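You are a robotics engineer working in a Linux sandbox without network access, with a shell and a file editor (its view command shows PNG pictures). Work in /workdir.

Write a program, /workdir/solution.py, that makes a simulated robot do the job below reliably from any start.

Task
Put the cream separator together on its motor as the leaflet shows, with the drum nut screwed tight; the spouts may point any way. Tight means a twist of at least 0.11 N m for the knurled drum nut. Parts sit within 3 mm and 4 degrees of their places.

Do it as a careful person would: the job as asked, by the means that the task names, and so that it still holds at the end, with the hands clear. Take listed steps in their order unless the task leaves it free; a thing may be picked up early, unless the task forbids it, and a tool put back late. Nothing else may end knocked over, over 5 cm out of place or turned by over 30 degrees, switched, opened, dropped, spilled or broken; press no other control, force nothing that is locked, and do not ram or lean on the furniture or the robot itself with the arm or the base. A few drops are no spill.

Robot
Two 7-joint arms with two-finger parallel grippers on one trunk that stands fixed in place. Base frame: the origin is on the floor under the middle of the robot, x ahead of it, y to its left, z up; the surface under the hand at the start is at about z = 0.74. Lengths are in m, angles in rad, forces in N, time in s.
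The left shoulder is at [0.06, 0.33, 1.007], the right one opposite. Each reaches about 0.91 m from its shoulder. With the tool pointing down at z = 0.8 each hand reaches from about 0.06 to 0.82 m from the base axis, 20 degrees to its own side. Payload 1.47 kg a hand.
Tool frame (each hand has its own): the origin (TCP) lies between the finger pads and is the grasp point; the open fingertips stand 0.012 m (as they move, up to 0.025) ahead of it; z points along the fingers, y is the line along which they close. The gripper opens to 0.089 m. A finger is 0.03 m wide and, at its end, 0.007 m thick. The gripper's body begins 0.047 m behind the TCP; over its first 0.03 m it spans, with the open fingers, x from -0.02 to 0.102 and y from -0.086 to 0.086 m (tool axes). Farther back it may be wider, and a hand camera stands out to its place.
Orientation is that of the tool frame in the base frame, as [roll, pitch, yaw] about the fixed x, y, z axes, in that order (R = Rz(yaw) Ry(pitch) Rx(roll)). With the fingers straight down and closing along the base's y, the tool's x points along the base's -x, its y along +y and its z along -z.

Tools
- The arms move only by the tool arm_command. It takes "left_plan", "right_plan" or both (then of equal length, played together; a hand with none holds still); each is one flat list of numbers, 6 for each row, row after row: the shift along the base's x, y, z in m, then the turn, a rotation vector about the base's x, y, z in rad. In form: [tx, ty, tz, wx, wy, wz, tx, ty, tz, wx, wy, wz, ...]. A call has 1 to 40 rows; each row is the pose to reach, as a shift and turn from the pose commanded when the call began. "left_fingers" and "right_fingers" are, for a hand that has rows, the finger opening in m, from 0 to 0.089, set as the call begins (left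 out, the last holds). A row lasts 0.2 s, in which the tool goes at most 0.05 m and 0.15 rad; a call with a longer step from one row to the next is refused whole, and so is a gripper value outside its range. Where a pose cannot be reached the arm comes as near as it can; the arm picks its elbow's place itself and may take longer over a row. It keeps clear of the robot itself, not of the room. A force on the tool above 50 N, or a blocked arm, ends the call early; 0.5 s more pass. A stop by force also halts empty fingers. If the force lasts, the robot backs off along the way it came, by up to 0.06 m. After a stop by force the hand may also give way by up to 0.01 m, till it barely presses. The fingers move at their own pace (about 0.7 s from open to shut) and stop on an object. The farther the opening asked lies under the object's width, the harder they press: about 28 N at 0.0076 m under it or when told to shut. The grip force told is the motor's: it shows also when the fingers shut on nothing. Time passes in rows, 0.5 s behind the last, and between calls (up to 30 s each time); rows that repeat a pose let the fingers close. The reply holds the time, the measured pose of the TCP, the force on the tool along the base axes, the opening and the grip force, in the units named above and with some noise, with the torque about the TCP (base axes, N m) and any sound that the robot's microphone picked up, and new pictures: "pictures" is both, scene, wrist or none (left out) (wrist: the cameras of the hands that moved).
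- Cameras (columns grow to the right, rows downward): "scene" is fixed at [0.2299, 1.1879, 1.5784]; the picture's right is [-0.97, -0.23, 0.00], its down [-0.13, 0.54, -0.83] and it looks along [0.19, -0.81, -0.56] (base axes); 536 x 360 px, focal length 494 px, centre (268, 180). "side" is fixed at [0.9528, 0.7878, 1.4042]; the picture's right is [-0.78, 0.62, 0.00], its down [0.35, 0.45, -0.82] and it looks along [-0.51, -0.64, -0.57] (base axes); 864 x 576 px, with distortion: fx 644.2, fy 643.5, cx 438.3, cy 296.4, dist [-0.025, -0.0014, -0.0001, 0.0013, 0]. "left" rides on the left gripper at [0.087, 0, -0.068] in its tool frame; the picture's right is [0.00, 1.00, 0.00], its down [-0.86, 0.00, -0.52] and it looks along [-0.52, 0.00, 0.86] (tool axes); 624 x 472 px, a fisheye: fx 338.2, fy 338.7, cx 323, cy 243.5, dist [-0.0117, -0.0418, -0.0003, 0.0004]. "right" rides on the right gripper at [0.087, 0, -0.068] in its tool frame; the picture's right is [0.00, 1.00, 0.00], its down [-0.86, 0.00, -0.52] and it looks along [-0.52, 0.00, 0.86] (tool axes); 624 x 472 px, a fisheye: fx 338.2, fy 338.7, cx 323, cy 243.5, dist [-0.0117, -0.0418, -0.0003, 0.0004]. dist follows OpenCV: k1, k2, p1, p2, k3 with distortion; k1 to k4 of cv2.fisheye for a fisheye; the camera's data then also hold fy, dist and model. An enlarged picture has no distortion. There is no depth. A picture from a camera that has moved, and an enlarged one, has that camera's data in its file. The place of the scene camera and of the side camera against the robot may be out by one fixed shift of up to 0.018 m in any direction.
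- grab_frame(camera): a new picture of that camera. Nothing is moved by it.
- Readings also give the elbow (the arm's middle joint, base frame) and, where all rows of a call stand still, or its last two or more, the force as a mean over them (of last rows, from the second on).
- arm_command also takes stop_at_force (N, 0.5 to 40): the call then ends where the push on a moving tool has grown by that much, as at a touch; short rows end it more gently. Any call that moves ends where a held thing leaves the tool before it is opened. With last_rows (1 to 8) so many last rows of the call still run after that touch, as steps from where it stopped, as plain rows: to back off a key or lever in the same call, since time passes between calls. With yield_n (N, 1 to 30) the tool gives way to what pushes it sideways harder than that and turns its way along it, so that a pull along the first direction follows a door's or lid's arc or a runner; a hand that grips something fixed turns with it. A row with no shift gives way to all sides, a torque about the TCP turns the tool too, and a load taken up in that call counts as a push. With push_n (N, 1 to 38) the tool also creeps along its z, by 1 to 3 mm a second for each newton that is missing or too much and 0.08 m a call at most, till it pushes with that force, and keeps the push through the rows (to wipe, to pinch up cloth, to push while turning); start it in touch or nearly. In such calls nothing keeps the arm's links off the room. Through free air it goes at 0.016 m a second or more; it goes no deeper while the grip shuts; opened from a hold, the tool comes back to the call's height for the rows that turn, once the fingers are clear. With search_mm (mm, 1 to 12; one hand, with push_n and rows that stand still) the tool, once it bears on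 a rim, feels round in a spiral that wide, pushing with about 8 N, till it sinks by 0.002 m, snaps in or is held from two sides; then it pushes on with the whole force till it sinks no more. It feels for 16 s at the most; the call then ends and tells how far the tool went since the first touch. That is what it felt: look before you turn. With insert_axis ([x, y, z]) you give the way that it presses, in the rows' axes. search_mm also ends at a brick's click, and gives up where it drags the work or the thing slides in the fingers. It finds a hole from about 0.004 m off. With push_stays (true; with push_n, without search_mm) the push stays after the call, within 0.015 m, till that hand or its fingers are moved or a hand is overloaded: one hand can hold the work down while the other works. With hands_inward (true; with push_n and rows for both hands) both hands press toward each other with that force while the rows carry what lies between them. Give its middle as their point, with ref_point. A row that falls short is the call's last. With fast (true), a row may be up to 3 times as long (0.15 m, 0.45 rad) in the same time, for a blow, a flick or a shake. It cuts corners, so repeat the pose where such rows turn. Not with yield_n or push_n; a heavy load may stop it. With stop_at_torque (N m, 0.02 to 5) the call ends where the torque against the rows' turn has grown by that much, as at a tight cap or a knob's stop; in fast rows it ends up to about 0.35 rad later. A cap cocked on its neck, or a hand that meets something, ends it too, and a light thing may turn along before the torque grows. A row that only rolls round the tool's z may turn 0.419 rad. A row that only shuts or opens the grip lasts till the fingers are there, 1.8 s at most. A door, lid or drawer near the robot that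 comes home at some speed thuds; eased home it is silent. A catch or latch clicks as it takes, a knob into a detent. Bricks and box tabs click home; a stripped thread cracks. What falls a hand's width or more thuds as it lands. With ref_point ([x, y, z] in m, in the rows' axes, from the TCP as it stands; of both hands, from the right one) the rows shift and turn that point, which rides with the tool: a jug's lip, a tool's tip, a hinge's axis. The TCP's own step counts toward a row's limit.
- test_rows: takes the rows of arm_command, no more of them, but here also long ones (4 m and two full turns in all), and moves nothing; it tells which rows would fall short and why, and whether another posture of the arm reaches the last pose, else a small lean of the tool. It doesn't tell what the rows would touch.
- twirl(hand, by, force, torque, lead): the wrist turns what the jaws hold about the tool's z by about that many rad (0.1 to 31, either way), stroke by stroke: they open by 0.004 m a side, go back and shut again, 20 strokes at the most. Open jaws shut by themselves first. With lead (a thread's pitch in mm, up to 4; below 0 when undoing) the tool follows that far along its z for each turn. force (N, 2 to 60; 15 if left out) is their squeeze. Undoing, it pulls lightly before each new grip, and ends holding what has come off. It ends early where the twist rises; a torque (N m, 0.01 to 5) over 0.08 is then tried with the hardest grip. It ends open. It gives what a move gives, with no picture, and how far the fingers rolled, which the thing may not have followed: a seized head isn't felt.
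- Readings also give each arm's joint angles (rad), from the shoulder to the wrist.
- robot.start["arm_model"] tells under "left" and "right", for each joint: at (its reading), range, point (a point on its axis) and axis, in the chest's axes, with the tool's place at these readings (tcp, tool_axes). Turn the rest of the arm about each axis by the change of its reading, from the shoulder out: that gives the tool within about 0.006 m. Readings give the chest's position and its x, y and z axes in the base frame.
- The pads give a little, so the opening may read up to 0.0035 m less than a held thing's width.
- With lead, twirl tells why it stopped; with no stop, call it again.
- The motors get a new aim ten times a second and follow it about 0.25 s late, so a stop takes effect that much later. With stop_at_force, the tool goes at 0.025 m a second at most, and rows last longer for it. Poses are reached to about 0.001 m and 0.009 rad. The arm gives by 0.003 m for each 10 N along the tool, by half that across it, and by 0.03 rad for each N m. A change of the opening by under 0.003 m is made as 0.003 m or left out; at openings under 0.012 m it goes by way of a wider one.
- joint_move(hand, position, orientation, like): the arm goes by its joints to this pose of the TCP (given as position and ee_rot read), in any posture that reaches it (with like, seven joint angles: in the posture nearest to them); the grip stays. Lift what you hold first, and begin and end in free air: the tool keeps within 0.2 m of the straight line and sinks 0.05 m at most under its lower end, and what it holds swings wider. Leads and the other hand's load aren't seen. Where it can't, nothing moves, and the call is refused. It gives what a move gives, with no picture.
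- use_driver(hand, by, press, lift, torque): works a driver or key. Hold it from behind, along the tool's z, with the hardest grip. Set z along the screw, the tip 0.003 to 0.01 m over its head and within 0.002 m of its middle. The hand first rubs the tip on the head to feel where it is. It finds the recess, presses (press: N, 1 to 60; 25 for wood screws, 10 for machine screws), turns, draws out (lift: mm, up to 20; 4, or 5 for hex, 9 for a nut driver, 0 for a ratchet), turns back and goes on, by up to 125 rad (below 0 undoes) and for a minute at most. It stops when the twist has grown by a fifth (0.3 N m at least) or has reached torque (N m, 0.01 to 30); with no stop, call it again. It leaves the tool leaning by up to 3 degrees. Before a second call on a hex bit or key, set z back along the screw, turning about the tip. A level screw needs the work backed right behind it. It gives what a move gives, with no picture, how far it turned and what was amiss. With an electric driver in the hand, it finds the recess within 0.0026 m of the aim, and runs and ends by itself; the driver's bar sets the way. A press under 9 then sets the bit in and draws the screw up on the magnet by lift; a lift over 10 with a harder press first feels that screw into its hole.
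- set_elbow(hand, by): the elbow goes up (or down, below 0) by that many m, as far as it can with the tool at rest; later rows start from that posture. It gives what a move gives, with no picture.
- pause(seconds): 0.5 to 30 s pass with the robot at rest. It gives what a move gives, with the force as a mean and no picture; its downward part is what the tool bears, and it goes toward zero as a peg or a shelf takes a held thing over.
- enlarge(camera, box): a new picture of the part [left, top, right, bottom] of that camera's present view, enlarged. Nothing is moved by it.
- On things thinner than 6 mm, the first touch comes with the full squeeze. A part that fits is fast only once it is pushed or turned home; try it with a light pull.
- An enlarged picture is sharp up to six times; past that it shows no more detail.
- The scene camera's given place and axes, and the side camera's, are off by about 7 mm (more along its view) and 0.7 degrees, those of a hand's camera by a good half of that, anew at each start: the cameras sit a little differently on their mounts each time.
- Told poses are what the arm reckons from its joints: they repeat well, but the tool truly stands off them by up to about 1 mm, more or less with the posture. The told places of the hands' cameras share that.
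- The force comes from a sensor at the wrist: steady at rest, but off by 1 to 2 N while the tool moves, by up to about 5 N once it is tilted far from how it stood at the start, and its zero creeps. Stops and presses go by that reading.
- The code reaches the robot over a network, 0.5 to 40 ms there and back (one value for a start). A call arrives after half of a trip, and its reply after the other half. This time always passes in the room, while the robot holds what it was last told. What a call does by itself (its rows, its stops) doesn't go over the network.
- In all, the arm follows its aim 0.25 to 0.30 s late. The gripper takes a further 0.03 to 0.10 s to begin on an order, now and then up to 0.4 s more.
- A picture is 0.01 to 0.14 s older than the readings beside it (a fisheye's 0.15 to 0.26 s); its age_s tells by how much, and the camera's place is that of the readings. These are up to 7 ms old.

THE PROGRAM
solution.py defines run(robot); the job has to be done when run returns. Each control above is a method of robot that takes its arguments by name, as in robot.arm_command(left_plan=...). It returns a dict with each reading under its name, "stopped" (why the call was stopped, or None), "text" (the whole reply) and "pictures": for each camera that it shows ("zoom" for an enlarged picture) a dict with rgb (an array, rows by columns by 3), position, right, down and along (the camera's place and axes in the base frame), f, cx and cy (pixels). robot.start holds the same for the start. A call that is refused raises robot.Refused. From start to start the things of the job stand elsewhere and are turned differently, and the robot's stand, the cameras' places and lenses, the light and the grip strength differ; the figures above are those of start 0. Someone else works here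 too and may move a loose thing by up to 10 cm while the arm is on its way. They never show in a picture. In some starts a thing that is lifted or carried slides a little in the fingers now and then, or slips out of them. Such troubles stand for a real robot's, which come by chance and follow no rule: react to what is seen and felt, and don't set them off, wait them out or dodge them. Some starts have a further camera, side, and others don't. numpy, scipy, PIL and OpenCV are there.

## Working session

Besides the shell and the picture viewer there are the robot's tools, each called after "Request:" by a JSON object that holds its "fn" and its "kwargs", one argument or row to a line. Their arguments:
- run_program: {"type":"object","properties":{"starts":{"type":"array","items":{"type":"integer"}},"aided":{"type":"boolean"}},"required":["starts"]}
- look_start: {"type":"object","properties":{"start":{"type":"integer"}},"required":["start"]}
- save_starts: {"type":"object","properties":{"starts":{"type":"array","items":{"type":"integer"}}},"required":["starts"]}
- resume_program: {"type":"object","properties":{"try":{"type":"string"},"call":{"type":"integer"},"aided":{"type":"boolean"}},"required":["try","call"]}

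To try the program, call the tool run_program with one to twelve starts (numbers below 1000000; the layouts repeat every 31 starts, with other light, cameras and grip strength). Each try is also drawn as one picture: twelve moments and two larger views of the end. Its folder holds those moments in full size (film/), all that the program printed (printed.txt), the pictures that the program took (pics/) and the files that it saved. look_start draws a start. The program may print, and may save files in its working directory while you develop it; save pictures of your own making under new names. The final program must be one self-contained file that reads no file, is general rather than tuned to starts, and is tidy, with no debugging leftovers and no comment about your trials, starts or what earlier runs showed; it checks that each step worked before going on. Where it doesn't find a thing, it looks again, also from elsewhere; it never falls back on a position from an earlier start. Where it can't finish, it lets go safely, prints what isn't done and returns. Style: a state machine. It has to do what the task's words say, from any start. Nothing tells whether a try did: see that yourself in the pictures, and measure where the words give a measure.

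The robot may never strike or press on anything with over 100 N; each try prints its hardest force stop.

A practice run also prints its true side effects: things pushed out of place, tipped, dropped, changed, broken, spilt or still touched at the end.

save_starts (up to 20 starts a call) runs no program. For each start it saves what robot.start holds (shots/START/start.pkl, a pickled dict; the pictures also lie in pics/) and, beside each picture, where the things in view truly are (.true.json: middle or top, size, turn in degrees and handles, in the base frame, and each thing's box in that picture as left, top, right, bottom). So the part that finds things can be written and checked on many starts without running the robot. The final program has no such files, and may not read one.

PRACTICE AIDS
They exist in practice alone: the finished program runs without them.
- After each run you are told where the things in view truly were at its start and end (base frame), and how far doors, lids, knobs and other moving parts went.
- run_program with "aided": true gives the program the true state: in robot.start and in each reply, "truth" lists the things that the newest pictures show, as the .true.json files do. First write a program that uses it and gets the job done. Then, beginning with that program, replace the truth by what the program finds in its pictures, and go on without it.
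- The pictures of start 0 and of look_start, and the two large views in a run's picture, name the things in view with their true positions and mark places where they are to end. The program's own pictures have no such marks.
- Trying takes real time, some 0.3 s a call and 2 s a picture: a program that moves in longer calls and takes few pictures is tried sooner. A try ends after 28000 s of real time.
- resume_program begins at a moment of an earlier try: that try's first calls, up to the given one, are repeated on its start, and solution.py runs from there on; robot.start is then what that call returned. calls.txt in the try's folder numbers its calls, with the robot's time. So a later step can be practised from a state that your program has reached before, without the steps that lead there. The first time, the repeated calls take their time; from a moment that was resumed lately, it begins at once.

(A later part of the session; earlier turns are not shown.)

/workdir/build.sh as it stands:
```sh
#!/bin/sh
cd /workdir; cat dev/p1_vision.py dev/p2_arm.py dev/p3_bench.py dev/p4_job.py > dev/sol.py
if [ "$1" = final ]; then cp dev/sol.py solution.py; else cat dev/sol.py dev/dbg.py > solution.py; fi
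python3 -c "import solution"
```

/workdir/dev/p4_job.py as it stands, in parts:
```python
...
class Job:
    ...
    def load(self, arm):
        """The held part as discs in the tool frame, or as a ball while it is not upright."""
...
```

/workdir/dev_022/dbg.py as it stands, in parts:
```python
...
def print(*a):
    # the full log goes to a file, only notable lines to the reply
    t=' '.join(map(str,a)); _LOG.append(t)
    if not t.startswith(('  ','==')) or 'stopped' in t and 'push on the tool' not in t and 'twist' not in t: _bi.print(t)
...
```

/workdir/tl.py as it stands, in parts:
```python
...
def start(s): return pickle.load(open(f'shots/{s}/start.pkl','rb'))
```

Request:
{"fn": "run_program", "kwargs": {
  "starts": [131,132,133,134,135,136,137,138,139,140],
  "aided": true
}}

```text
start 131: the program ran to its end; ended at 1722 s after 765 calls; force stops 0; side effects: none; picture: runs/023_start131/film.png
truly, at the start (base frame, m): drum base middle [0.421, 0.098, 0.778], turned -73.0 degrees; drum cone middle [0.525, 0.449, 0.752], turned 108.0 degrees; drum cone middle [0.513, 0.622, 0.752], turned 118.0 degrees; drum cone middle [0.602, 0.285, 0.752], turned 153.0 degrees; drum hood middle [0.764, 0.215, 0.768], turned 87.0 degrees; skim milk spout middle [0.702, 0.499, 0.756], turned 51.0 degrees; cream spout middle [0.452, -0.105, 0.756], turned -106.0 degrees; float chamber middle [0.54, -0.318, 0.757], turned 148.0 degrees; float middle [0.61, -0.032, 0.746], turned -101.0 degrees; milk hopper middle [0.724, -0.176, 0.769], turned -4.0 degrees; hopper plug middle [0.48, 0.19, 0.772], turned -16.0 degrees; knurled drum nut middle [0.414, 0.197, 0.746], turned 142.0 degrees; round block middle [0.685, -0.03, 0.75], turned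 -90.0 degrees
truly, at the end (base frame, m): drum base middle [0.586, 0.125, 0.842], turned -81.0 degrees; drum cone middle [0.586, 0.125, 0.836], turned 88.0 degrees; drum cone middle [0.586, 0.125, 0.846], turned 104.0 degrees; drum cone middle [0.586, 0.126, 0.826], turned 135.0 degrees; drum hood middle [0.586, 0.126, 0.84], turned 60.0 degrees; skim milk spout middle [0.607, 0.151, 0.842], turned 50.0 degrees; cream spout middle [0.6, -0.046, 0.764], turned -108.0 degrees; float chamber middle [0.54, -0.318, 0.757], turned 148.0 degrees; float middle [0.609, -0.033, 0.746], turned -101.0 degrees; milk hopper middle [0.724, -0.176, 0.769], turned -4.0 degrees; hopper plug middle [0.48, 0.19, 0.772], turned -16.0 degrees; knurled drum nut middle [0.586, 0.125, 0.875], turned 116.0 degrees
   [7 joint_move stopped: stopped (right hand): the arm was blocked; the commanded pose is now the measured one]
calibrate: stopped (right hand): the arm was blocked; the commanded pose is now the measured one
   [8 joint_move stopped: stopped (right hand): the arm was blocked; the commanded pose is now the measured one]
calibrate: stopped (right hand): the arm was blocked; the commanded pose is now the measured one
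   [141 joint_move stopped: stopped (left hand): the held thing left the tool; the commanded pose is now the measured one]
carry: stopped (left hand): the held thing left the tool; the commanded pose is now the measured one
DROPPED r 65 cream spout [551.2  71.2 935.4] tilt 0.2 sc 0.00 pipe -147 -> true [600. -46.] foot 732 tilt 170 yaw -108.0
carry: the cream spout has left the fingers
approach: the cream spout is not under the hand
seek: None None true [600. -46.] foot 732 tilt 170 yaw -108.0
seek: cream spout [610.1 -22.6 753.5] tilt 12.8 sc 0.60 pipe -108 [608. -26. 769.] true [600. -46.] foot 732 tilt 170 yaw -108.0
approach: the cream spout is not under the hand
seek: None None true [600. -46.] foot 732 tilt 170 yaw -108.0
seek: cream spout [612.  -23.1 748.4] tilt 10.3 sc 0.60 pipe -111 [611. -20. 764.] true [600. -46.] foot 732 tilt 170 yaw -108.0
approach: the cream spout is not under the hand
seek: None None true [600. -46.] foot 732 tilt 170 yaw -108.0
choose: the cream spout was not found
approach: the cream spout is not under the hand
seek: None None true [600. -46.] foot 732 tilt 170 yaw -108.0
seek: cream spout [612.6 -22.  747.4] tilt 11.2 sc 0.66 pipe -111 [612. -25. 763.] true [600. -46.] foot 732 tilt 170 yaw -108.0
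approach: the cream spout is not under the hand
seek: None None true [600. -46.] foot 732 tilt 170 yaw -108.0
choose: the cream spout was not found
approach: the cream spout is not under the hand
seek: cream spout [609.  -20.8 747.9] tilt 10.7 sc 0.60 pipe -108 [609. -24. 764.] true [600. -46.] foot 732 tilt 170 yaw -108.0
approach: the cream spout is not under the hand
seek: cream spout [610.6 -22.7 742.9] tilt 4.8 sc 0.60 pipe -111 [610. -24. 759.] true [600. -46.] foot 732 tilt 170 yaw -108.0
approach: the cream spout is not under the hand
Not done: cream spout, float chamber, float, milk hopper, hopper plug
END t 1722 cpu 716

start 132: the program ran to its end; ended at 1831 s after 800 calls; force stops 0; side effects: none; picture: runs/023_start132/film.png
truly, at the start (base frame, m): drum base middle [0.4, 0.198, 0.778], turned -96.0 degrees; drum cone middle [0.409, 0.372, 0.752], turned -120.0 degrees; drum cone middle [0.584, 0.358, 0.752], turned 140.0 degrees; drum cone middle [0.54, 0.532, 0.752], turned -44.0 degrees; drum hood middle [0.648, 0.246, 0.77], turned 154.0 degrees; skim milk spout middle [0.766, 0.402, 0.756], turned 157.0 degrees; cream spout middle [0.436, -0.046, 0.756], turned -116.0 degrees; float chamber middle [0.489, -0.255, 0.757], turned 71.0 degrees; float middle [0.501, 0.246, 0.746], turned -7.0 degrees; milk hopper middle [0.742, -0.25, 0.769], turned 79.0 degrees; hopper plug middle [0.792, 0.086, 0.772], turned 147.0 degrees; knurled drum nut middle [0.383, 0.274, 0.746], turned 98.0 degrees; round block middle [0.685, -0.03, 0.75], turned -90.0 degrees
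truly, at the end (base frame, m): 
DROPPED r 139 drum cone [571.3 264.1 904.5] tilt 0.2 sc 0.00 -> true [570. 262.] foot 740 tilt 0 yaw -49.0
carry: the drum cone has left the fingers
DROPPED r 71 drum hood [619.6 189.2 927.8] tilt 0.2 sc 0.00 -> true [664. 353.] foot 740 tilt 0 yaw -174.0
carry: the drum hood has left the fingers
DROPPED r 65 skim milk spout [627.7 176.6 913.2] tilt 0.2 sc 0.00 pipe -75 -> 
carry: the skim milk spout has left the fingers
approach: the skim milk spout is not under the hand
seek: None None 
seek: None None 
seek: None None 
choose: the skim milk spout was not found
approach: the skim milk spout is not under the hand
seek: None None 
seek: None None 
choose: the skim milk spout was not found
approach: the skim milk spout is not under the hand
seek: None None 
seek: None None 
choose: the skim milk spout was not found
approach: the skim milk spout is not under the hand
seek: None None 
seek: None None 
choose: the skim milk spout was not found
approach: the skim milk spout is not under the hand
seek: None None 
seek: None None 
choose: the skim milk spout was not found
Not done: skim milk spout, cream spout, float chamber, float, milk hopper, hopper plug
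END t 1831 cpu 871

start 133: the program ran to its end; ended at 2512 s after 1149 calls; force stops 0; side effects: none; picture: runs/023_start133/film.png
truly, at the start (base frame, m): drum base middle [0.335, 0.08, 0.778], turned -38.0 degrees; drum cone middle [0.337, 0.283, 0.752], turned 23.0 degrees; drum cone middle [0.425, 0.417, 0.752], turned -144.0 degrees; drum cone middle [0.629, 0.091, 0.752], turned -93.0 degrees; drum hood middle [0.455, 0.228, 0.768], turned -54.0 degrees; skim milk spout middle [0.592, 0.407, 0.756], turned 61.0 degrees; cream spout middle [0.284, -0.156, 0.756], turned -126.0 degrees; float chamber middle [0.343, -0.439, 0.757], turned 179.0 degrees; float middle [0.466, -0.125, 0.746], turned -93.0 degrees; milk hopper middle [0.53, -0.267, 0.769], turned -108.0 degrees; hopper plug middle [0.547, 0.101, 0.772], turned 83.0 degrees; knurled drum nut middle [0.622, 0.207, 0.746], turned -7.0 degrees; round block middle [0.585, -0.13, 0.75], turned -90.0 degrees; separator leaflet middle [0.805, 0.057, 0.873], turned -96.0 degrees
truly, at the end (base frame, m): drum base middle [0.486, 0.025, 0.842], turned -50.0 degrees; drum cone middle [0.486, 0.025, 0.836], turned -3.0 degrees; drum cone middle [0.486, 0.025, 0.846], turned -178.0 degrees; drum cone middle [0.486, 0.025, 0.826], turned 25.0 degrees; drum hood middle [0.486, 0.025, 0.84], turned -77.0 degrees; skim milk spout middle [0.49, 0.059, 0.842], turned 83.0 degrees; cream spout middle [0.463, 0.023, 0.868], turned -175.0 degrees; float chamber middle [0.378, -0.219, 0.757], turned 178.0 degrees; float middle [0.452, -0.194, 0.746], turned -84.0 degrees; milk hopper middle [0.531, -0.269, 0.769], turned -107.0 degrees; hopper plug middle [0.574, -0.414, 0.772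], turned 84.0 degrees; knurled drum nut middle [0.486, 0.025, 0.875], turned -26.0 degrees; round block middle [0.585, -0.13, 0.75], turned -90.0 degrees
DROPPED r 40 drum cone [520.1  42.4 904. ] tilt 0.1 sc 0.00 -> true [689. 149.] foot 716 tilt 127 yaw 96.0
carry: the drum cone has left the fingers
approach: the drum cone is not under the hand
seek: drum cone [697.7 145.7 763. ] tilt 126.8 sc 0.69 [689. 149. 756.] true [689. 149.] foot 716 tilt 127 yaw 96.0
the drum cone has to be stood elsewhere first
the hopper plug has to be stood elsewhere first
DROPPED r 184 skim milk spout [530.3 203.3 912. ] tilt 0.2 sc 0.00 pipe 53 -> true [508.3 161.9] foot 740 tilt 0 yaw 64.0
carry: the skim milk spout has left the fingers
DROPPED r 70 float chamber [465.6 -42.9 911.7] tilt 0.2 sc 0.00 -> true [ 378. -219.] foot 740 tilt 180 yaw 178.0
carry: the float chamber has left the fingers
seek: None None true [ 378. -219.] foot 740 tilt 180 yaw 178.0
seek: None None true [ 378. -219.] foot 740 tilt 180 yaw 178.0
choose: the float chamber was not found
seek: None None true [ 378. -219.] foot 740 tilt 180 yaw 178.0
choose: the float chamber was not found
seek: None None true [ 378. -219.] foot 740 tilt 180 yaw 178.0
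choose: the float chamber was not found
seek: None None true [ 378. -219.] foot 740 tilt 180 yaw 178.0
choose: the float chamber was not found
seek: None None true [ 378. -219.] foot 740 tilt 180 yaw 178.0
choose: the float chamber was not found
seek: None None true [ 378. -219.] foot 740 tilt 180 yaw 178.0
choose: the float chamber was not found
seek: None None true [ 378. -219.] foot 740 tilt 180 yaw 178.0
choose: the float chamber was not found
seek: None None true [ 378. -219.] foot 740 tilt 180 yaw 178.0
choose: the float chamber was not found
seek: None None true [ 378. -219.] foot 740 tilt 180 yaw 178.0
choose: the float chamber was not found
seek: None None true [ 378. -219.] foot 740 tilt 180 yaw 178.0
choose: the float chamber was not found
Not done: float chamber, float, milk hopper, hopper plug
END t 2512 cpu 1146

start 134: the program ran to its end; ended at 2144 s after 796 calls; force stops 0; side effects: separator hood on the floor; picture: runs/023_start134/film.png
truly, at the start (base frame, m): drum base middle [0.726, 0.127, 0.778], turned 165.0 degrees; drum cone middle [0.619, 0.18, 0.752], turned 23.0 degrees; drum cone middle [0.524, 0.387, 0.752], turned 174.0 degrees; drum cone middle [0.453, 0.177, 0.752], turned -139.0 degrees; drum hood middle [0.435, 0.486, 0.768], turned -124.0 degrees; skim milk spout middle [0.69, 0.339, 0.756], turned -92.0 degrees; cream spout middle [0.4, -0.063, 0.756], turned 173.0 degrees; float chamber middle [0.471, -0.435, 0.757], turned 24.0 degrees; float middle [0.533, -0.181, 0.746], turned 84.0 degrees; milk hopper middle [0.728, -0.33, 0.769], turned -2.0 degrees; hopper plug middle [0.531, -0.113, 0.772], turned -122.0 degrees; knurled drum nut middle [0.447, 0.329, 0.746], turned 153.0 degrees
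truly, at the end (base frame, m): drum base middle [0.585, 0.025, 0.842], turned 169.0 degrees; drum cone middle [0.585, 0.024, 0.826], turned 25.0 degrees; drum cone middle [0.585, 0.025, 0.846], turned 164.0 degrees; drum cone middle [0.586, 0.024, 0.836], turned -148.0 degrees; drum hood middle [-0.187, 0.29, 0.036], turned 28.0 degrees; skim milk spout middle [0.69, 0.339, 0.756], turned -92.0 degrees; cream spout middle [0.4, -0.063, 0.756], turned 173.0 degrees; float chamber middle [0.471, -0.435, 0.757], turned 24.0 degrees; float middle [0.533, -0.181, 0.746], turned 84.0 degrees; milk hopper middle [0.728, -0.33, 0.769], turned -2.0 degrees; hopper plug middle [0.531, -0.113, 0.772], turned -122.0 degrees; knurled drum nut middle [0.447, 0.329, 0.746], turned 153.0 degrees; round block middle [0.685, -0.13, 0.75], turned -90.0 degrees
DROPPED r 49 drum hood [571.6  71.2 916.6] tilt 0.2 sc 0.00 -> true [ 52. 419.] foot -3 tilt 90 yaw 28.0
carry: the drum hood has left the fingers
seek: None None true [-187.  290.] foot -8 tilt 90 yaw 28.0
seek: None None true [-187.  290.] foot -8 tilt 90 yaw 28.0
the drum hood seems to be shut in
seek: None None true [-187.  290.] foot -8 tilt 90 yaw 28.0
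choose: the drum hood was not found
seek: None None true [-187.  290.] foot -8 tilt 90 yaw 28.0
seek: None None true [-187.  290.] foot -8 tilt 90 yaw 28.0
choose: the drum hood was not found
seek: None None true [-187.  290.] foot -8 tilt 90 yaw 28.0
choose: the drum hood was not found
seek: None None true [-187.  290.] foot -8 tilt 90 yaw 28.0
the drum hood seems to be shut in
seek: None None true [-187.  290.] foot -8 tilt 90 yaw 28.0
choose: the drum hood was not found
seek: None None true [-187.  290.] foot -8 tilt 90 yaw 28.0
seek: None None true [-187.  290.] foot -8 tilt 90 yaw 28.0
choose: the drum hood was not found
seek: None None true [-187.  290.] foot -8 tilt 90 yaw 28.0
choose: the drum hood was not found
seek: None None true [-187.  290.] foot -8 tilt 90 yaw 28.0
choose: the drum hood was not found
seek: None None true [-187.  290.] foot -8 tilt 90 yaw 28.0
choose: the drum hood was not found
Not done: drum hood, drum nut, skim milk spout, cream spout, float chamber, float, milk hopper, hopper plug
END t 2144 cpu 1544

start 135: the program ran to its end; ended at 3103 s after 1385 calls; force stops 0; side effects: none; picture: runs/023_start135/film.png
truly, at the start (base frame, m): drum base middle [0.459, 0.051, 0.778], turned 109.0 degrees; drum cone middle [0.482, 0.152, 0.752], turned -6.0 degrees; drum cone middle [0.587, 0.172, 0.752], turned 119.0 degrees; drum cone middle [0.747, -0.008, 0.752], turned 48.0 degrees; drum hood middle [0.58, 0.058, 0.768], turned 3.0 degrees; skim milk spout middle [0.752, 0.333, 0.756], turned -58.0 degrees; cream spout middle [0.442, -0.196, 0.756], turned 131.0 degrees; float chamber middle [0.444, -0.401, 0.757], turned -35.0 degrees; float middle [0.599, -0.237, 0.746], turned 41.0 degrees; milk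 hopper middle [0.661, -0.475, 0.769], turned 132.0 degrees; hopper plug middle [0.71, -0.166, 0.772], turned 127.0 degrees; knurled drum nut middle [0.538, 0.294, 0.746], turned -158.0 degrees
truly, at the end (base frame, m): drum base middle [0.585, -0.075, 0.842], turned 87.0 degrees; drum cone middle [0.586, -0.075, 0.846], turned -22.0 degrees; drum cone middle [0.585, -0.076, 0.836], turned 96.0 degrees; drum cone middle [0.585, -0.075, 0.826], turned -39.0 degrees; drum hood middle [0.586, -0.076, 0.84], turned -27.0 degrees; skim milk spout middle [0.616, -0.064, 0.842], turned 20.0 degrees; cream spout middle [0.572, -0.055, 0.868], turned 123.0 degrees; float chamber middle [0.464, -0.299, 0.757], turned -4.0 degrees; float middle [0.599, -0.237, 0.746], turned 41.0 degrees; milk hopper middle [0.661, -0.475, 0.769], turned 132.0 degrees; hopper plug middle [0.71, -0.166, 0.772], turned 127.0 degrees; knurled drum nut middle [0.585, -0.075, 0.875], turned -34.0 degrees; round block middle [0.685, -0.23, 0.75], turned -90.0 degrees
DROPPED r 67 drum cone [647.5 -50.3 910.3] tilt 0.1 sc 0.00 -> true [790.   9.] foot 740 tilt 0 yaw -5.0
carry: the drum cone has left the fingers
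DROPPED r 43 drum nut [578.  -31.3 927.2] tilt 0.3 sc 0.00 -> true [366. 186.] foot 733 tilt 90 yaw -23.0
carry: the drum nut has left the fingers
seek: None None true [366. 186.] foot 733 tilt 90 yaw -23.0
seek: None None true [366. 186.] foot 733 tilt 90 yaw -23.0
choose: the drum nut was not found
seek: None None true [366. 186.] foot 733 tilt 90 yaw -23.0
choose: the drum nut was not found
seek: drum nut [ 435.  -142.7  772.7] tilt 65.5 sc 0.60 [ 430. -146.  775.] true [366. 186.] foot 733 tilt 90 yaw -23.0
the drum nut has to be stood elsewhere first
approach: the drum nut is not under the hand
seek: None None true [366. 186.] foot 733 tilt 90 yaw -23.0
choose: the drum nut was not found
seek: None None true [366. 186.] foot 733 tilt 90 yaw -23.0
seek: None None true [366. 186.] foot 733 tilt 90 yaw -23.0
approach: the drum nut is not under the hand
seek: drum nut [366.8 193.  753.9] tilt 89.1 sc 0.84 [364. 187. 754.] true [366. 186.] foot 733 tilt 90 yaw -23.0
the drum nut has to be stood elsewhere first
DROPPED r 45 float chamber [ 567.8 -116.8  928.4] tilt 0.2 sc 0.00 -> true [ 464. -299.] foot 740 tilt 180 yaw -4.0
carry: the float chamber has left the fingers
seek: None None true [ 464. -299.] foot 740 tilt 180 yaw -4.0
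seek: None None true [ 464. -299.] foot 740 tilt 180 yaw -4.0
choose: the float chamber was not found
seek: None None true [ 464. -299.] foot 740 tilt 180 yaw -4.0
choose: the float chamber was not found
seek: None None true [ 464. -299.] foot 740 tilt 180 yaw -4.0
choose: the float chamber was not found
seek: None None true [ 464. -299.] foot 740 tilt 180 yaw -4.0
choose: the float chamber was not found
seek: None None true [ 464. -299.] foot 740 tilt 180 yaw -4.0
choose: the float chamber was not found
seek: None None true [ 464. -299.] foot 740 tilt 180 yaw -4.0
choose: the float chamber was not found
seek: None None true [ 464. -299.] foot 740 tilt 180 yaw -4.0
choose: the float chamber was not found
seek: None None true [ 464. -299.] foot 740 tilt 180 yaw -4.0
choose: the float chamber was not found
seek: None None true [ 464. -299.] foot 740 tilt 180 yaw -4.0
choose: the float chamber was not found
seek: None None true [ 464. -299.] foot 740 tilt 180 yaw -4.0
choose: the float chamber was not found
Not done: float chamber, float, milk hopper, hopper plug
END t 3103 cpu 1495

start 136: the program ran to its end; ended at 3340 s after 645 calls; force stops 0; side effects: none; picture: runs/023_start136/film.png
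truly, at the start (base frame, m): drum base middle [0.385, 0.111, 0.778], turned 146.0 degrees; drum cone middle [0.529, 0.452, 0.752], turned -29.0 degrees; drum cone middle [0.433, 0.394, 0.752], turned -83.0 degrees; drum cone middle [0.526, 0.184, 0.752], turned -93.0 degrees; drum hood middle [0.541, -0.141, 0.768], turned 34.0 degrees; skim milk spout middle [0.701, 0.371, 0.756], turned 96.0 degrees; cream spout middle [0.414, -0.149, 0.756], turned 87.0 degrees; float chamber middle [0.402, -0.404, 0.757], turned -104.0 degrees; float middle [0.634, 0.157, 0.746], turned -1.0 degrees; milk hopper middle [0.609, -0.325, 0.769], turned -67.0 degrees; hopper plug middle [0.393, -0.018, 0.772], turned -44.0 degrees; knurled drum nut middle [0.511, 0.346, 0.746], turned -129.0 degrees; separator leaflet middle [0.808, 0.025, 0.873], turned -89.0 degrees; round block middle [0.635, -0.13, 0.75], turned -90.0 degrees
truly, at the end (base frame, m): drum base middle [0.536, 0.025, 0.842], turned 135.0 degrees; drum cone middle [0.536, 0.026, 0.846], turned -53.0 degrees; drum cone middle [0.536, 0.026, 0.836], turned -101.0 degrees; drum cone middle [0.536, 0.026, 0.826], turned 171.0 degrees; drum hood middle [0.536, 0.026, 0.84], turned 51.0 degrees; skim milk spout middle [0.701, 0.371, 0.756], turned 96.0 degrees; cream spout middle [0.414, -0.149, 0.756], turned 87.0 degrees; float chamber middle [0.402, -0.404, 0.757], turned -104.0 degrees; float middle [0.634, 0.157, 0.746], turned -1.0 degrees; milk hopper middle [0.609, -0.325, 0.769], turned -67.0 degrees; hopper plug middle [0.393, -0.018, 0.772], turned -44.0 degrees; knurled drum nut middle [0.535, 0.026, 0.875], turned -127.0 degrees; round block middle [0.635, -0.13, 0.75], turned -90.0 degrees
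DROPPED r 92 drum cone [530.2 115.  911.1] tilt 0.1 sc 0.00 -> true [499. 285.] foot 740 tilt 0 yaw -99.0
carry: the drum cone has left the fingers
DROPPED r 151 drum hood [ 541.6 -124.4  904.3] tilt 0.3 sc 0.00 -> true [ 555. -146.] foot 740 tilt 0 yaw 41.0
carry: the drum hood has left the fingers
DROPPED r 64 drum nut [529.7  86.9 903.6] tilt 0.2 sc 0.00 -> true [460. 209.] foot 740 tilt 180 yaw -129.0
carry: the drum nut has left the fingers
   [322 twirl stopped: the jaws are shut, and hold nothing]
the nut is not tight yet
the nut is not tight yet
the nut is not tight yet
the nut is not tight yet
the nut is not tight yet
the nut is not tight yet
the nut is not tight yet
the nut is not tight yet
the nut is not tight yet
check: the nut is not tight yet
Not done: drum nut, skim milk spout, cream spout, float chamber, float, milk hopper, hopper plug
END t 3340 cpu 108

start 137: the program ran to its end; ended at 2268 s after 841 calls; force stops 0; side effects: none; picture: runs/023_start137/film.png
truly, at the start (base frame, m): drum base middle [0.42, 0.216, 0.778], turned 8.0 degrees; drum cone middle [0.693, 0.247, 0.752], turned 141.0 degrees; drum cone middle [0.411, 0.52, 0.752], turned 171.0 degrees; drum cone middle [0.555, 0.307, 0.752], turned 41.0 degrees; drum hood middle [0.371, 0.352, 0.768], turned -10.0 degrees; skim milk spout middle [0.646, 0.481, 0.756], turned 26.0 degrees; cream spout middle [0.423, -0.057, 0.756], turned -12.0 degrees; float chamber middle [0.418, -0.273, 0.757], turned -50.0 degrees; float middle [0.727, 0.149, 0.746], turned -1.0 degrees; milk hopper middle [0.636, -0.24, 0.769], turned -145.0 degrees; hopper plug middle [0.648, 0.162, 0.772], turned 101.0 degrees; knurled drum nut middle [0.386, 0.075, 0.746],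 turned -72.0 degrees; round block middle [0.635, -0.08, 0.75], turned -90.0 degrees
truly, at the end (base frame, m): drum base middle [0.535, 0.076, 0.842], turned 10.0 degrees; drum cone middle [0.535, 0.075, 0.836], turned 150.0 degrees; drum cone middle [0.631, 0.195, 0.752], turned -26.0 degrees; drum cone middle [0.535, 0.075, 0.826], turned 32.0 degrees; drum hood middle [0.371, 0.352, 0.768], turned -10.0 degrees; skim milk spout middle [0.646, 0.481, 0.756], turned 26.0 degrees; cream spout middle [0.423, -0.057, 0.756], turned -12.0 degrees; float chamber middle [0.418, -0.273, 0.757], turned -50.0 degrees; float middle [0.727, 0.149, 0.746], turned -1.0 degrees; milk hopper middle [0.636, -0.24, 0.769], turned -145.0 degrees; hopper plug middle [0.637, 0.173, 0.762], turned 75.0 degrees; knurled drum nut middle [0.386, 0.075, 0.746], turned -72.0 degrees; round block middle [0.635, -0.08, 0.75], turned -90.0 degrees
DROPPED r 118 drum base [461.8 166.5 863.2] tilt 0.0 sc 0.00 -> true [461. 168.] foot 740 tilt 0 yaw -1.0
carry: the drum base has left the fingers
DROPPED r 34 drum cone [527.6 108.3 925.1] tilt 0.2 sc 0.00 -> true [535.  75.] foot 824 tilt 0 yaw 150.0
carry: the drum cone has left the fingers
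approach: the drum cone is not under the hand
seek: None None true [631. 195.] foot 740 tilt 0 yaw -26.0
seek: None None true [535.  75.] foot 824 tilt 0 yaw 150.0
seek: None None true [631. 195.] foot 740 tilt 0 yaw -26.0
approach: the drum cone is not under the hand
seek: None None true [535.  75.] foot 814 tilt 0 yaw 32.0
the drum cone seems to be shut in
seek: None None true [631. 195.] foot 740 tilt 0 yaw -26.0
choose: the drum cone was not found
approach: the drum cone is not under the hand
seek: None None true [631. 195.] foot 740 tilt 0 yaw -26.0
seek: None None true [535.  75.] foot 824 tilt 0 yaw 150.0
seek: None None true [631. 195.] foot 740 tilt 0 yaw -26.0
seek: None None true [535.  75.] foot 814 tilt 0 yaw 32.0
approach: the drum cone is not under the hand
seek: None None true [535.  75.] foot 814 tilt 0 yaw 32.0
the drum cone seems to be shut in
seek: None None true [631. 195.] foot 740 tilt 0 yaw -26.0
choose: the drum cone was not found
approach: the drum cone is not under the hand
seek: None None true [631. 195.] foot 740 tilt 0 yaw -26.0
seek: None None true [535.  75.] foot 824 tilt 0 yaw 150.0
seek: None None true [631. 195.] foot 740 tilt 0 yaw -26.0
seek: None None true [535.  75.] foot 814 tilt 0 yaw 32.0
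choose: the drum cone seems to be shut in
Not done: drum cone, drum hood, drum nut, skim milk spout, cream spout, float chamber, float, milk hopper, hopper plug
END t 2268 cpu 1689

start 138: the program ran to its end; ended at 3757 s after 688 calls; force stops 0; side effects: none; picture: runs/023_start138/film.png
truly, at the start (base frame, m): drum base middle [0.54, 0.529, 0.778], turned -110.0 degrees; drum cone middle [0.81, 0.137, 0.752], turned -6.0 degrees; drum cone middle [0.474, 0.396, 0.752], turned -88.0 degrees; drum cone middle [0.746, 0.238, 0.752], turned 20.0 degrees; drum hood middle [0.805, 0.007, 0.768], turned -77.0 degrees; skim milk spout middle [0.757, 0.37, 0.756], turned -176.0 degrees; cream spout middle [0.484, -0.024, 0.756], turned 114.0 degrees; float chamber middle [0.483, -0.225, 0.757], turned -165.0 degrees; float middle [0.628, -0.099, 0.746], turned -122.0 degrees; milk hopper middle [0.683, -0.259, 0.769], turned 109.0 degrees; hopper plug middle [0.541, 0.142, 0.772], turned -58.0 degrees; knurled drum nut middle [0.654, 0.483, 0.746], turned -99.0 degrees
truly, at the end (base frame, m): drum base middle [0.636, 0.076, 0.842], turned -41.0 degrees; drum cone middle [0.636, 0.076, 0.826], turned -9.0 degrees; drum cone middle [0.636, 0.076, 0.846], turned -7.0 degrees; drum cone middle [0.636, 0.076, 0.836], turned 40.0 degrees; drum hood middle [0.636, 0.076, 0.84], turned -70.0 degrees; skim milk spout middle [0.757, 0.37, 0.756], turned -176.0 degrees; cream spout middle [0.484, -0.024, 0.756], turned 114.0 degrees; float chamber middle [0.483, -0.225, 0.757], turned -165.0 degrees; float middle [0.628, -0.099, 0.746], turned -122.0 degrees; milk hopper middle [0.683, -0.259, 0.769], turned 109.0 degrees; hopper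 plug middle [0.541, 0.142, 0.772], turned -58.0 degrees; knurled drum nut middle [0.635, 0.076, 0.875], turned -60.0 degrees
DROPPED r 59 drum base [622.1 134.9 867.8] tilt 0.2 sc 0.00 -> true [458. 300.] foot 740 tilt 0 yaw -44.0
carry: the drum base has left the fingers
DROPPED r 134 drum cone [709.4 188.6 914.7] tilt 0.2 sc 0.00 -> true [635.  74.] foot 814 tilt 0 yaw -16.0
carry: the drum cone has left the fingers
DROPPED r 44 drum cone [614.8 116.  917.5] tilt 0.3 sc 0.00 -> true [635.  74.] foot 824 tilt 0 yaw 33.0
carry: the drum cone has left the fingers
DROPPED r 74 drum nut [637.9 151.  910.7] tilt 0.3 sc 0.00 -> true [641. 410.] foot 740 tilt 180 yaw 115.0
carry: the drum nut has left the fingers
the nut is not tight yet
the nut is not tight yet
the nut is not tight yet
the nut is not tight yet
the nut is not tight yet
the nut is not tight yet
the nut is not tight yet
the nut is not tight yet
the nut is not tight yet
check: the nut is not tight yet
Not done: drum nut, skim milk spout, cream spout, float chamber, float, milk hopper, hopper plug
END t 3757 cpu 144

start 139: the program ran to its end; ended at 833 s after 482 calls; force stops 0; side effects: none; picture: runs/023_start139/film.png
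truly, at the start (base frame, m): drum base middle [0.432, 0.358, 0.778], turned 67.0 degrees; drum cone middle [0.586, 0.259, 0.752], turned -118.0 degrees; drum cone middle [0.486, 0.141, 0.752], turned -95.0 degrees; drum cone middle [0.706, 0.152, 0.752], turned 43.0 degrees; drum hood middle [0.696, -0.026, 0.768], turned -150.0 degrees; skim milk spout middle [0.803, 0.337, 0.756], turned 123.0 degrees; cream spout middle [0.452, -0.15, 0.756], turned -87.0 degrees; float chamber middle [0.474, -0.385, 0.757], turned 179.0 degrees; float middle [0.578, -0.143, 0.746], turned 32.0 degrees; milk hopper middle [0.667, -0.376, 0.769], turned -100.0 degrees; hopper plug middle [0.592, 0.175, 0.772], turned -72.0 degrees; knurled drum nut middle [0.619, 0.391, 0.746], turned 70.0 degrees
truly, at the end (base frame, m): drum base middle [0.586, 0.025, 0.842], turned 47.0 degrees; drum cone middle [0.586, 0.024, 0.846], turned -142.0 degrees; drum cone middle [0.586, 0.025, 0.826], turned -120.0 degrees; drum cone middle [0.586, 0.025, 0.836], turned 25.0 degrees; drum hood middle [0.586, 0.025, 0.84], turned -125.0 degrees; skim milk spout middle [0.555, 0.041, 0.842], turned 155.0 degrees; cream spout middle [0.566, 0.014, 0.868], turned -144.0 degrees; float chamber middle [0.585, 0.029, 0.895], turned -173.0 degrees; float middle [0.587, 0.028, 0.894], turned 36.0 degrees; milk hopper middle [0.603, -0.096, 0.779], turned -92.0 degrees; hopper plug middle [0.592, 0.175, 0.772], turned -72.0 degrees; knurled drum nut middle [0.586, 0.025, 0.875], turned 54.0 degrees; round block middle [0.689, -0.132, 0.75], turned -87.0 degrees
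DROPPED r 122 drum hood [695.7 -24.9 786.4] tilt 0.1 sc 0.00 -> true [697. -27.] foot 740 tilt 0 yaw -147.0
carry: the drum hood has left the fingers
grip: the fingers met something on the way down to the skim milk spout
DROPPED r 10 cream spout [578.6  19.2 926.5] tilt 0.3 sc 0.00 pipe -149 -> true [585.3  29.7] foot 841 tilt 9 yaw -146.0
carry: the cream spout has left the fingers
the cream spout is not down on its seat
DROPPED r 68 milk hopper [599.4 -40.3 937. ] tilt 0.1 sc 0.00 -> true [602. -97.] foot 719 tilt 22 yaw -92.0
carry: the milk hopper has left the fingers
seek: milk hopper [602.7 -87.6 755.8] tilt 26.9 sc 0.60 [ 603. -101.  782.] true [602. -97.] foot 719 tilt 22 yaw -92.0
carry: the right arm finds no clear way
set_down: there is no room to put the milk hopper down
set_down: there is no room to put the milk hopper down
set_down: there is no room to put the milk hopper down
set_down: there is no room to put the milk hopper down
set_down: there is no room to put the milk hopper down
set_down: there is no room to put the milk hopper down
set_down: there is no room to put the milk hopper down
set_down: there is no room to put the milk hopper down
set_down: there is no room to put the milk hopper down
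set_down: there is no room to put the milk hopper down
set_down: there is no room to put the milk hopper down
Not done: milk hopper, hopper plug
END t 834 cpu 130

start 140: the program ran to its end; ended at 975 s after 579 calls; force stops 0; side effects: none; picture: runs/023_start140/film.png
truly, at the start (base frame, m): drum base middle [0.508, 0.215, 0.778], turned 85.0 degrees; drum cone middle [0.529, 0.313, 0.752], turned -97.0 degrees; drum cone middle [0.481, 0.395, 0.752], turned -90.0 degrees; drum cone middle [0.593, 0.476, 0.752], turned -175.0 degrees; drum hood middle [0.772, 0.15, 0.768], turned 72.0 degrees; skim milk spout middle [0.756, 0.453, 0.756], turned 112.0 degrees; cream spout middle [0.506, -0.11, 0.756], turned 67.0 degrees; float chamber middle [0.542, -0.395, 0.757], turned -93.0 degrees; float middle [0.639, -0.081, 0.746], turned 88.0 degrees; milk hopper middle [0.727, -0.257, 0.769], turned 146.0 degrees; hopper plug middle [0.657, 0.226, 0.772], turned -19.0 degrees; knurled drum nut middle [0.649, 0.3, 0.746], turned -150.0 degrees; round block middle [0.735, -0.08, 0.75], turned -90.0 degrees
truly, at the end (base frame, m): drum base middle [0.636, 0.075, 0.842], turned 63.0 degrees; drum cone middle [0.636, 0.075, 0.826], turned -111.0 degrees; drum cone middle [0.636, 0.076, 0.836], turned -101.0 degrees; drum cone middle [0.636, 0.075, 0.846], turned -162.0 degrees; drum hood middle [0.636, 0.076, 0.84], turned 81.0 degrees; skim milk spout middle [0.612, 0.101, 0.842], turned 133.0 degrees; cream spout middle [0.659, 0.075, 0.868], turned -2.0 degrees; float chamber middle [0.634, 0.075, 0.895], turned -67.0 degrees; float middle [0.633, 0.075, 0.894], turned 97.0 degrees; milk hopper middle [0.635, 0.075, 0.935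], turned 157.0 degrees; hopper plug middle [0.635, 0.075, 0.949], turned 76.0 degrees; knurled drum nut middle [0.636, 0.075, 0.875], turned -147.0 degrees
DROPPED r 189 drum cone [614.3 262.9 903.8] tilt 0.1 sc 0.00 -> true [616. 264.] foot 740 tilt 0 yaw 164.0
carry: the drum cone has left the fingers
   [198 joint_move stopped: stopped (left hand): the held thing left the tool; the commanded pose is now the measured one]
carry: stopped (left hand): the held thing left the tool; the commanded pose is now the measured one
DROPPED r 48 cream spout [609.3  35.6 927.4] tilt 0.3 sc 0.00 pipe 28 -> true [ 541.9 -249.7] foot 740 tilt 0 yaw -10.0
carry: the cream spout has left the fingers
DROPPED r 150 float [646.7 -73.7 959.6] tilt 0.2 sc 0.00 -> true [645. -73.] foot 740 tilt 0 yaw 85.0
carry: the float has left the fingers
DROPPED r 28 hopper plug [ 638.1  103.1 1009.3] tilt 0.1 sc 0.00 -> true [639. 104.] foot 916 tilt 0 yaw 27.0
carry: the hopper plug has left the fingers
seek: hopper plug [638.3 103.7 915.7] tilt 0.2 sc 0.84 [638. 104. 948.] true [639. 104.] foot 916 tilt 0 yaw 27.0
END t 976 cpu 168
```

```bash
cd /workdir; ./build.sh final; tail -3 solution.py
head -16 runs/023_start131/calls.txt | cut -c1-200; head -12 runs/023_start131/full.txt | cut -c1-220; ls runs/023_start131/film; cat dev/t_shelf.py | head -60
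```

```text
def run(robot):
    Job(robot).run()
1 0.1 s grab_frame
2 0.1 s grab_frame
3 2.6 s arm_command
4 4.0 s arm_command
5 6.2 s joint_move
6 8.4 s joint_move
7 10.0 s joint_move
8 12.0 s joint_move
9 14.9 s joint_move
10 17.6 s joint_move
11 18.6 s pause
12 18.7 s enlarge
13 21.6 s joint_move
14 22.6 s pause
15 22.6 s enlarge
16 25.4 s joint_move
== find_motor drum base call 0 t 0 cpu 0
== calibrate drum base call 4 t 4 cpu 2
   [7 joint_move stopped: stopped (right hand): the arm was blocked; the commanded pose is now the measured one]
   [7 joint_move ['the right forearm leant on something, up to 19 N']]
calibrate: stopped (right hand): the arm was blocked; the commanded pose is now the measured one
== recover drum base call 7 t 10 cpu 2
== calibrate drum base call 7 t 10 cpu 2
   [8 joint_move stopped: stopped (right hand): the arm was blocked; the commanded pose is now the measured one]
   [8 joint_move ['the right forearm leant on something, up to 47 N', 'hardest press of base, trunk or arm so far: 42 N']]
calibrate: stopped (right hand): the arm was blocked; the commanded pose is now the measured one
== recover drum base call 8 t 12 cpu 2
== calibrate drum base call 8 t 12 cpu 2
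00_0s.png
01_36s.png
02_98s.png
03_144s.png
04_214s.png
05_321s.png
06_515s.png
07_747s.png
08_1068s.png
09_1272s.png
10_1516s.png
11_1722s.png
"""least true gap to the shelf over all jumps of a whole play"""
import sys; sys.path.insert(0,'/workdir/dev')
from t_plan import *
import sol; sol.print=lambda *a:None
W=[]
def gap(a,q,f):
    b=a.chain.balls(q,0.089); return (np.linalg.norm(np.maximum((b[:,:3]-f-[-0.496,-0.41,0.6775])*[1,1,-1],0),axis=1)-b[:,3]).min()
def jump(s,p,A,q):
    W.append(min(gap(s,x,F) for x in np.linspace(s.joints,q,12))); setq(s,q)
Arm.jump=jump
def down(a):
    q=a.joints; p,A=a.position,a.axes; g=[gap(a,q,F)]
    for z in np.linspace(p[2],a.parking[0][2],20):
        pl,to,P,L=a.chain.forward(q); J=np.c_[np.cross(L,pl-P),L].T
        q=q+np.linalg.pinv(J)@np.r_[np.r_[p[:2],z]-pl,Rotation.from_matrix(A@to.T).as_rotvec()]; g.append(gap(a,q,F))
    e0=a.chain.forward(a.joints)[2][3]; setq(a,q); return '%.0f>%.0f(min %.0f) elbow-wall %.0f>%.0f'%(g[0]*1e3,g[-1]*1e3,min(g)*1e3,(e0[1]-F[1]+0.62)*1e3,(a.chain.forward(q)[2][3][1]-F[1]+0.62)*1e3)
for n in map(int,sys.argv[1:]):
    j=setup(n); F=j.bench.motor.foot; B=j.bench; down(j.arms[0]); o=[down(j.arms[1])]; loose,sides=B.loose,B.sides; B.loose=[]
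    W.clear()
    for a in j.arms: j.park(a)
    o.append('park %.0f'%(min(W)*1e3)); W.clear(); ok=0
    for a in j.arms:
        br=a.chain.bearing(F)
        for *place,phi,lean in j.SIGHTS: ok+=j.visit(a,F+turn(br*UP)@place,attitude(br+phi,lean))
        j.park(a)
    o.append('cal %d %.0f'%(ok,min(W)*1e3)); B.loose=loose
    for lookouts in j.LOOKOUTS:
        W.clear(); ok=0
        for a,side in zip(j.arms,(1,-1)):
            other=j.planner.other(a)
            if abs(other.position[1]-F[1])<0.2: j.park(other)
            for ahead,beside,lean in lookouts:
                place=F+[ahead,side*beside,0.29]; place[0]=max(place[0],a.chain.shoulder[0]+0.28+0.2*lean); ok+=j.visit(a,place,attitude(0,lean))
        o.append('sv %d %.0f'%(ok,min(W)*1e3))
    W.clear(); r=play(j); o.append('play %.0f'%(min(W)*1e3))
    print(n,F[:2].round(3),*o,[x for x in r if x[0] in '*S' or x[0]=='B' and int(x[1:])<8 or x[-1]==')' and int(x[:-1].split('(')[-1])<9],flush=True)
```

Request:
{"fn": "save_starts", "kwargs": {
  "starts": [131]
}}

```text
shots/131: start.pkl, pics/000_scene.true.json, pics/000_right.true.json, pics/000_left.true.json, pics/000_side.true.json
```

```bash
cd /workdir; export OMP_NUM_THREADS=1; sed -n 1,45p dev/t_plan.py | cut -c1-260; python3 - <<'E'
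import pickle,numpy as np,glob
np.set_printoptions(precision=3,suppress=True,linewidth=190)
for n in (131,7):
    s=pickle.load(open(f'shots/{n}/start.pkl','rb'))
    print(n,s['right_position'],s['right_ee_rot'],s['right_joint angles'],s['right_elbow'],s['chest position'])
E
python3 dev/t_shelf.py 131 7
```

```text
import sys,time; sys.path.insert(0,'/workdir')
from sol import *; from tl import *
NAMES={'drum base':BASE,'drum cone':CONE,'drum hood':HOOD,'skim milk spout':SKIM,'cream spout':CREAM,'float chamber':CHAMBER,'float':FLOAT,'milk hopper':HOPPER,'hopper plug':PLUG,'knurled drum nut':NUT,'round block':BLOCK}
def tbodies(T):
    o=[]
    for t in T:
        if t['name'] not in NAMES: continue
        c=np.array(t['centre'][:2]); b=Body(NAMES[t['name']],[0,0,t['foot_top_z'][0]])
        if 'spout' in t['name']:
            a=np.radians(t['yaw']); c=c-np.array([np.cos(a),np.sin(a)])*(t['size'][0]-0.117)/2; b.pipe=a
        b.foot[:2]=c; o.append(b)
    return o
class R:
    def __init__(s,n): s.start=start(n)
def setq(arm,q):
    p,A,_,_=arm.chain.forward(q); r=arm.link.readings; r[arm.side+'_position']=p; r[arm.side+'_ee_rot']=Rotation.from_matrix(A).as_euler('xyz'); r[arm.side+'_joint angles']=q
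LEGS=[0]
def jump(s,p,A,q): LEGS[0]+=1; setq(s,q)
Arm.jump=jump
def setup(n):
    j=Job(R(n)); m=find([a.view(a.lens) for a in j.arms],MOTOR); f=np.r_[np.round((m.foot[:2]-[0.035,0.025])/0.05)*0.05+[0.035,0.025],TABLE]
    j.bench=B=Bench(Body(MOTOR,f)); j.planner=Planner(j.arms,B); B.loose=tbodies(truth(n)); B.sides=(f[1]-0.61,f[1]+0.63); B.back[:]=f[0]+0.42; B.table[B.xs<f[0]-0.25]=False; B.table[B.xs>f[0]+0.245]=False; B.back[np.abs(B.ys-f[1])<0.33]=f[0]+0.245
    for a in j.arms: a.motor=f
    return j
def rest(j):
    p=j.plan; a=p.arm; st=p.step
    pos,ax=j.planner.resting(a,st,j.held_body(),j.load(a)); j.travel(a,pos+0.05*UP,ax); hb=j.held_body(); j.held=None; j.rested=hb
    j.bench.loose.append(Body(st.shape,[*hb.foot[:2],TABLE],pipe=hb.pipe)); return hb.foot
def play(j):
    B=j.bench; f=B.motor.foot; o=[]
    for a in j.arms: j.park(a)
    while j.steps:
      try:
        j.choose(); p=j.plan; st=p.step; b=p.body
        a=p.arm; j.park(j.planner.other(a)); pos,ax=st.grip(b,p.pick,p.lean,p.side); a.link.readings[a.side+'_opening']=st.gap; LEGS[0]=0
        j.travel(a,pos+st.hover(b),ax); room=B.clearance(a.chain.balls(a.chain.solve(pos,ax),st.gap),[b]); B.loose.remove(b); j.hold(b.moved(st.hover(b))); a.link.readings[a.side+'_opening']=st.width
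        if p.shift: o.append('SHIFT %s %s%g/%.1f -> %s'%(st.shape.name,a.side[0],p.lean,p.cost,(rest(j)-f)[:2].round(2))); continue
        j.carry(); hb=j.held_body(); j.held=None
        o.append('%s:%s%g/%.1f%s'%(st.shape.name.split()[-1][:4],a.side[0],p.lean,p.cost,'(%.0f)'%(room*1e3) if room<0.02 else ''))
        if st.shape in (NUT,PLUG):
            u=j.planner.upright(st,Body(st.shape,f+st.guided*UP)); a=u.arm; phi=u.place; o.append('U'+a.side[0])
            if st.shape is NUT:
                j.park(a); br=j.planner.other(a); bs=j.planner.brakes(br); br.link.readings[br.side+'_opening']=0; t,ax,out=bs[0]; j.travel(br,t+0.06*out,ax); setq(br,br.chain.solve(t,ax))
                pos,ax=st.grip(Body(NUT,f+st.seat*UP),phi,0); j.travel(a,pos+0.05*UP,ax); o.append('B%d'%len(bs)); setq(br,br.chain.solve(t+0.06*out,br.axes))
        B.stack.append(Body(st.shape,f+st.home*UP,pipe=hb.pipe)); j.steps.pop(0); j.troubles=0
131 [0.4385, -0.149, 1.0535] [3.14, 0.002, 3.142] [1.454, -0.339, -0.862, 2.002, -0.26, 1.37, -2.47] [0.0922, -0.3989, 1.2949] [0.0001, -0.0, 1.0071]
7 [0.4499, -0.1099, 1.0339] [-3.142, -0.001, 3.14] [0.524, -0.105, -0.009, 1.965, 0.0, 1.283, -2.627] [0.079, -0.3201, 1.304] [-0.0, 0.0, 1.007]
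131 [0.585 0.125] 53>50(min 50) elbow-wall 96>110 park 24 cal 10 26 sv 4 23 sv 4 26 sv 4 24 play 26 []
7 [0.585 0.125] 44>45(min 44) elbow-wall 175>182 park 34 cal 10 27 sv 4 23 sv 4 26 sv 4 24 play 26 []
```

View /workdir/shots/131/pics/000_scene.png

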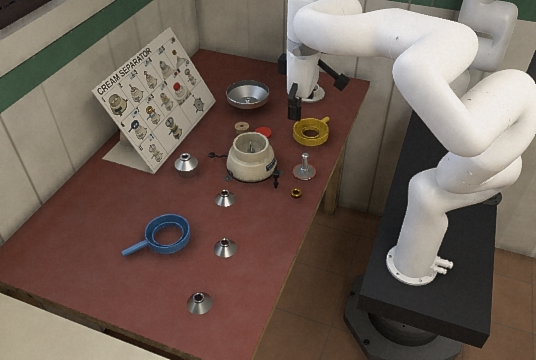

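```bash
cd /workdir; cat > solution.py <<'E'
def run(robot):
    s = robot.start
    print({k: s[k] for k in ("right_position", "right_ee_rot", "right_joint angles", "right_elbow", "left_position", "left_elbow")})
    print(s["text"][-300:])
E
```

```text
(no output)
```

Request:
{"fn": "resume_program", "kwargs": {
  "try": "023_start131",
  "call": 6
}}

```text
start 131: the program ran to its end; ended at 8 s after 0 calls; force stops 0; side effects: none; picture: runs/025_start131/film.png
truly, at the start (base frame, m): drum base middle [0.421, 0.098, 0.778], turned -73.0 degrees; drum cone middle [0.525, 0.449, 0.752], turned 108.0 degrees; drum cone middle [0.513, 0.622, 0.752], turned 118.0 degrees; drum cone middle [0.602, 0.285, 0.752], turned 153.0 degrees; drum hood middle [0.764, 0.215, 0.768], turned 87.0 degrees; skim milk spout middle [0.702, 0.499, 0.756], turned 51.0 degrees; cream spout middle [0.452, -0.105, 0.756], turned -106.0 degrees; float chamber middle [0.54, -0.318, 0.757], turned 148.0 degrees; float middle [0.61, -0.032, 0.746], turned -101.0 degrees; milk hopper middle [0.724, -0.176, 0.769], turned -4.0 degrees; hopper plug middle [0.48, 0.19, 0.772], turned -16.0 degrees; knurled drum nut middle [0.414, 0.197, 0.746], turned 142.0 degrees; round block middle [0.685, -0.03, 0.75], turned -90.0 degrees
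truly, at the end (base frame, m): drum base middle [0.421, 0.098, 0.778], turned -73.0 degrees; drum cone middle [0.525, 0.449, 0.752], turned 108.0 degrees; drum cone middle [0.513, 0.622, 0.752], turned 118.0 degrees; drum cone middle [0.602, 0.285, 0.752], turned 153.0 degrees; drum hood middle [0.764, 0.215, 0.768], turned 87.0 degrees; skim milk spout middle [0.702, 0.499, 0.756], turned 51.0 degrees; cream spout middle [0.452, -0.105, 0.756], turned -106.0 degrees; float chamber middle [0.54, -0.318, 0.757], turned 148.0 degrees; float middle [0.61, -0.032, 0.746], turned -101.0 degrees; milk hopper middle [0.724, -0.176, 0.769], turned -4.0 degrees; hopper plug middle [0.48, 0.19, 0.772], turned -16.0 degrees; knurled drum nut middle [0.414, 0.197, 0.746], turned 142.0 degrees; round block middle [0.685, -0.03, 0.75], turned -90.0 degrees
{'right_position': [0.4382, -0.1492, 0.9574], 'right_ee_rot': [3.14, 0.002, 3.142], 'right_joint angles': [1.44, -0.269, -0.93, 2.234, -0.244, 1.082, -2.499], 'right_elbow': [0.095, -0.3831, 1.2981], 'left_position': [0.3603, 0.3301, 0.9568], 'left_elbow': [-0.0579, 0.3321, 1.2799]}
.4]
right_moment: [-0.02, 0.01, -0.01]
right_opening: 0.0889
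right_grip_force: 0.0
right_joint angles: [1.44, -0.269, -0.93, 2.234, -0.244, 1.082, -2.499]
right_elbow: [0.095, -0.3831, 1.2981]
chest position: [-0.0, -0.0, 1.0071]
chest axes: [[1.0, 0.0, 0.0001], [0.0, 1.0, 0.0], [-0.0001, 0.0, 1.0]]
```

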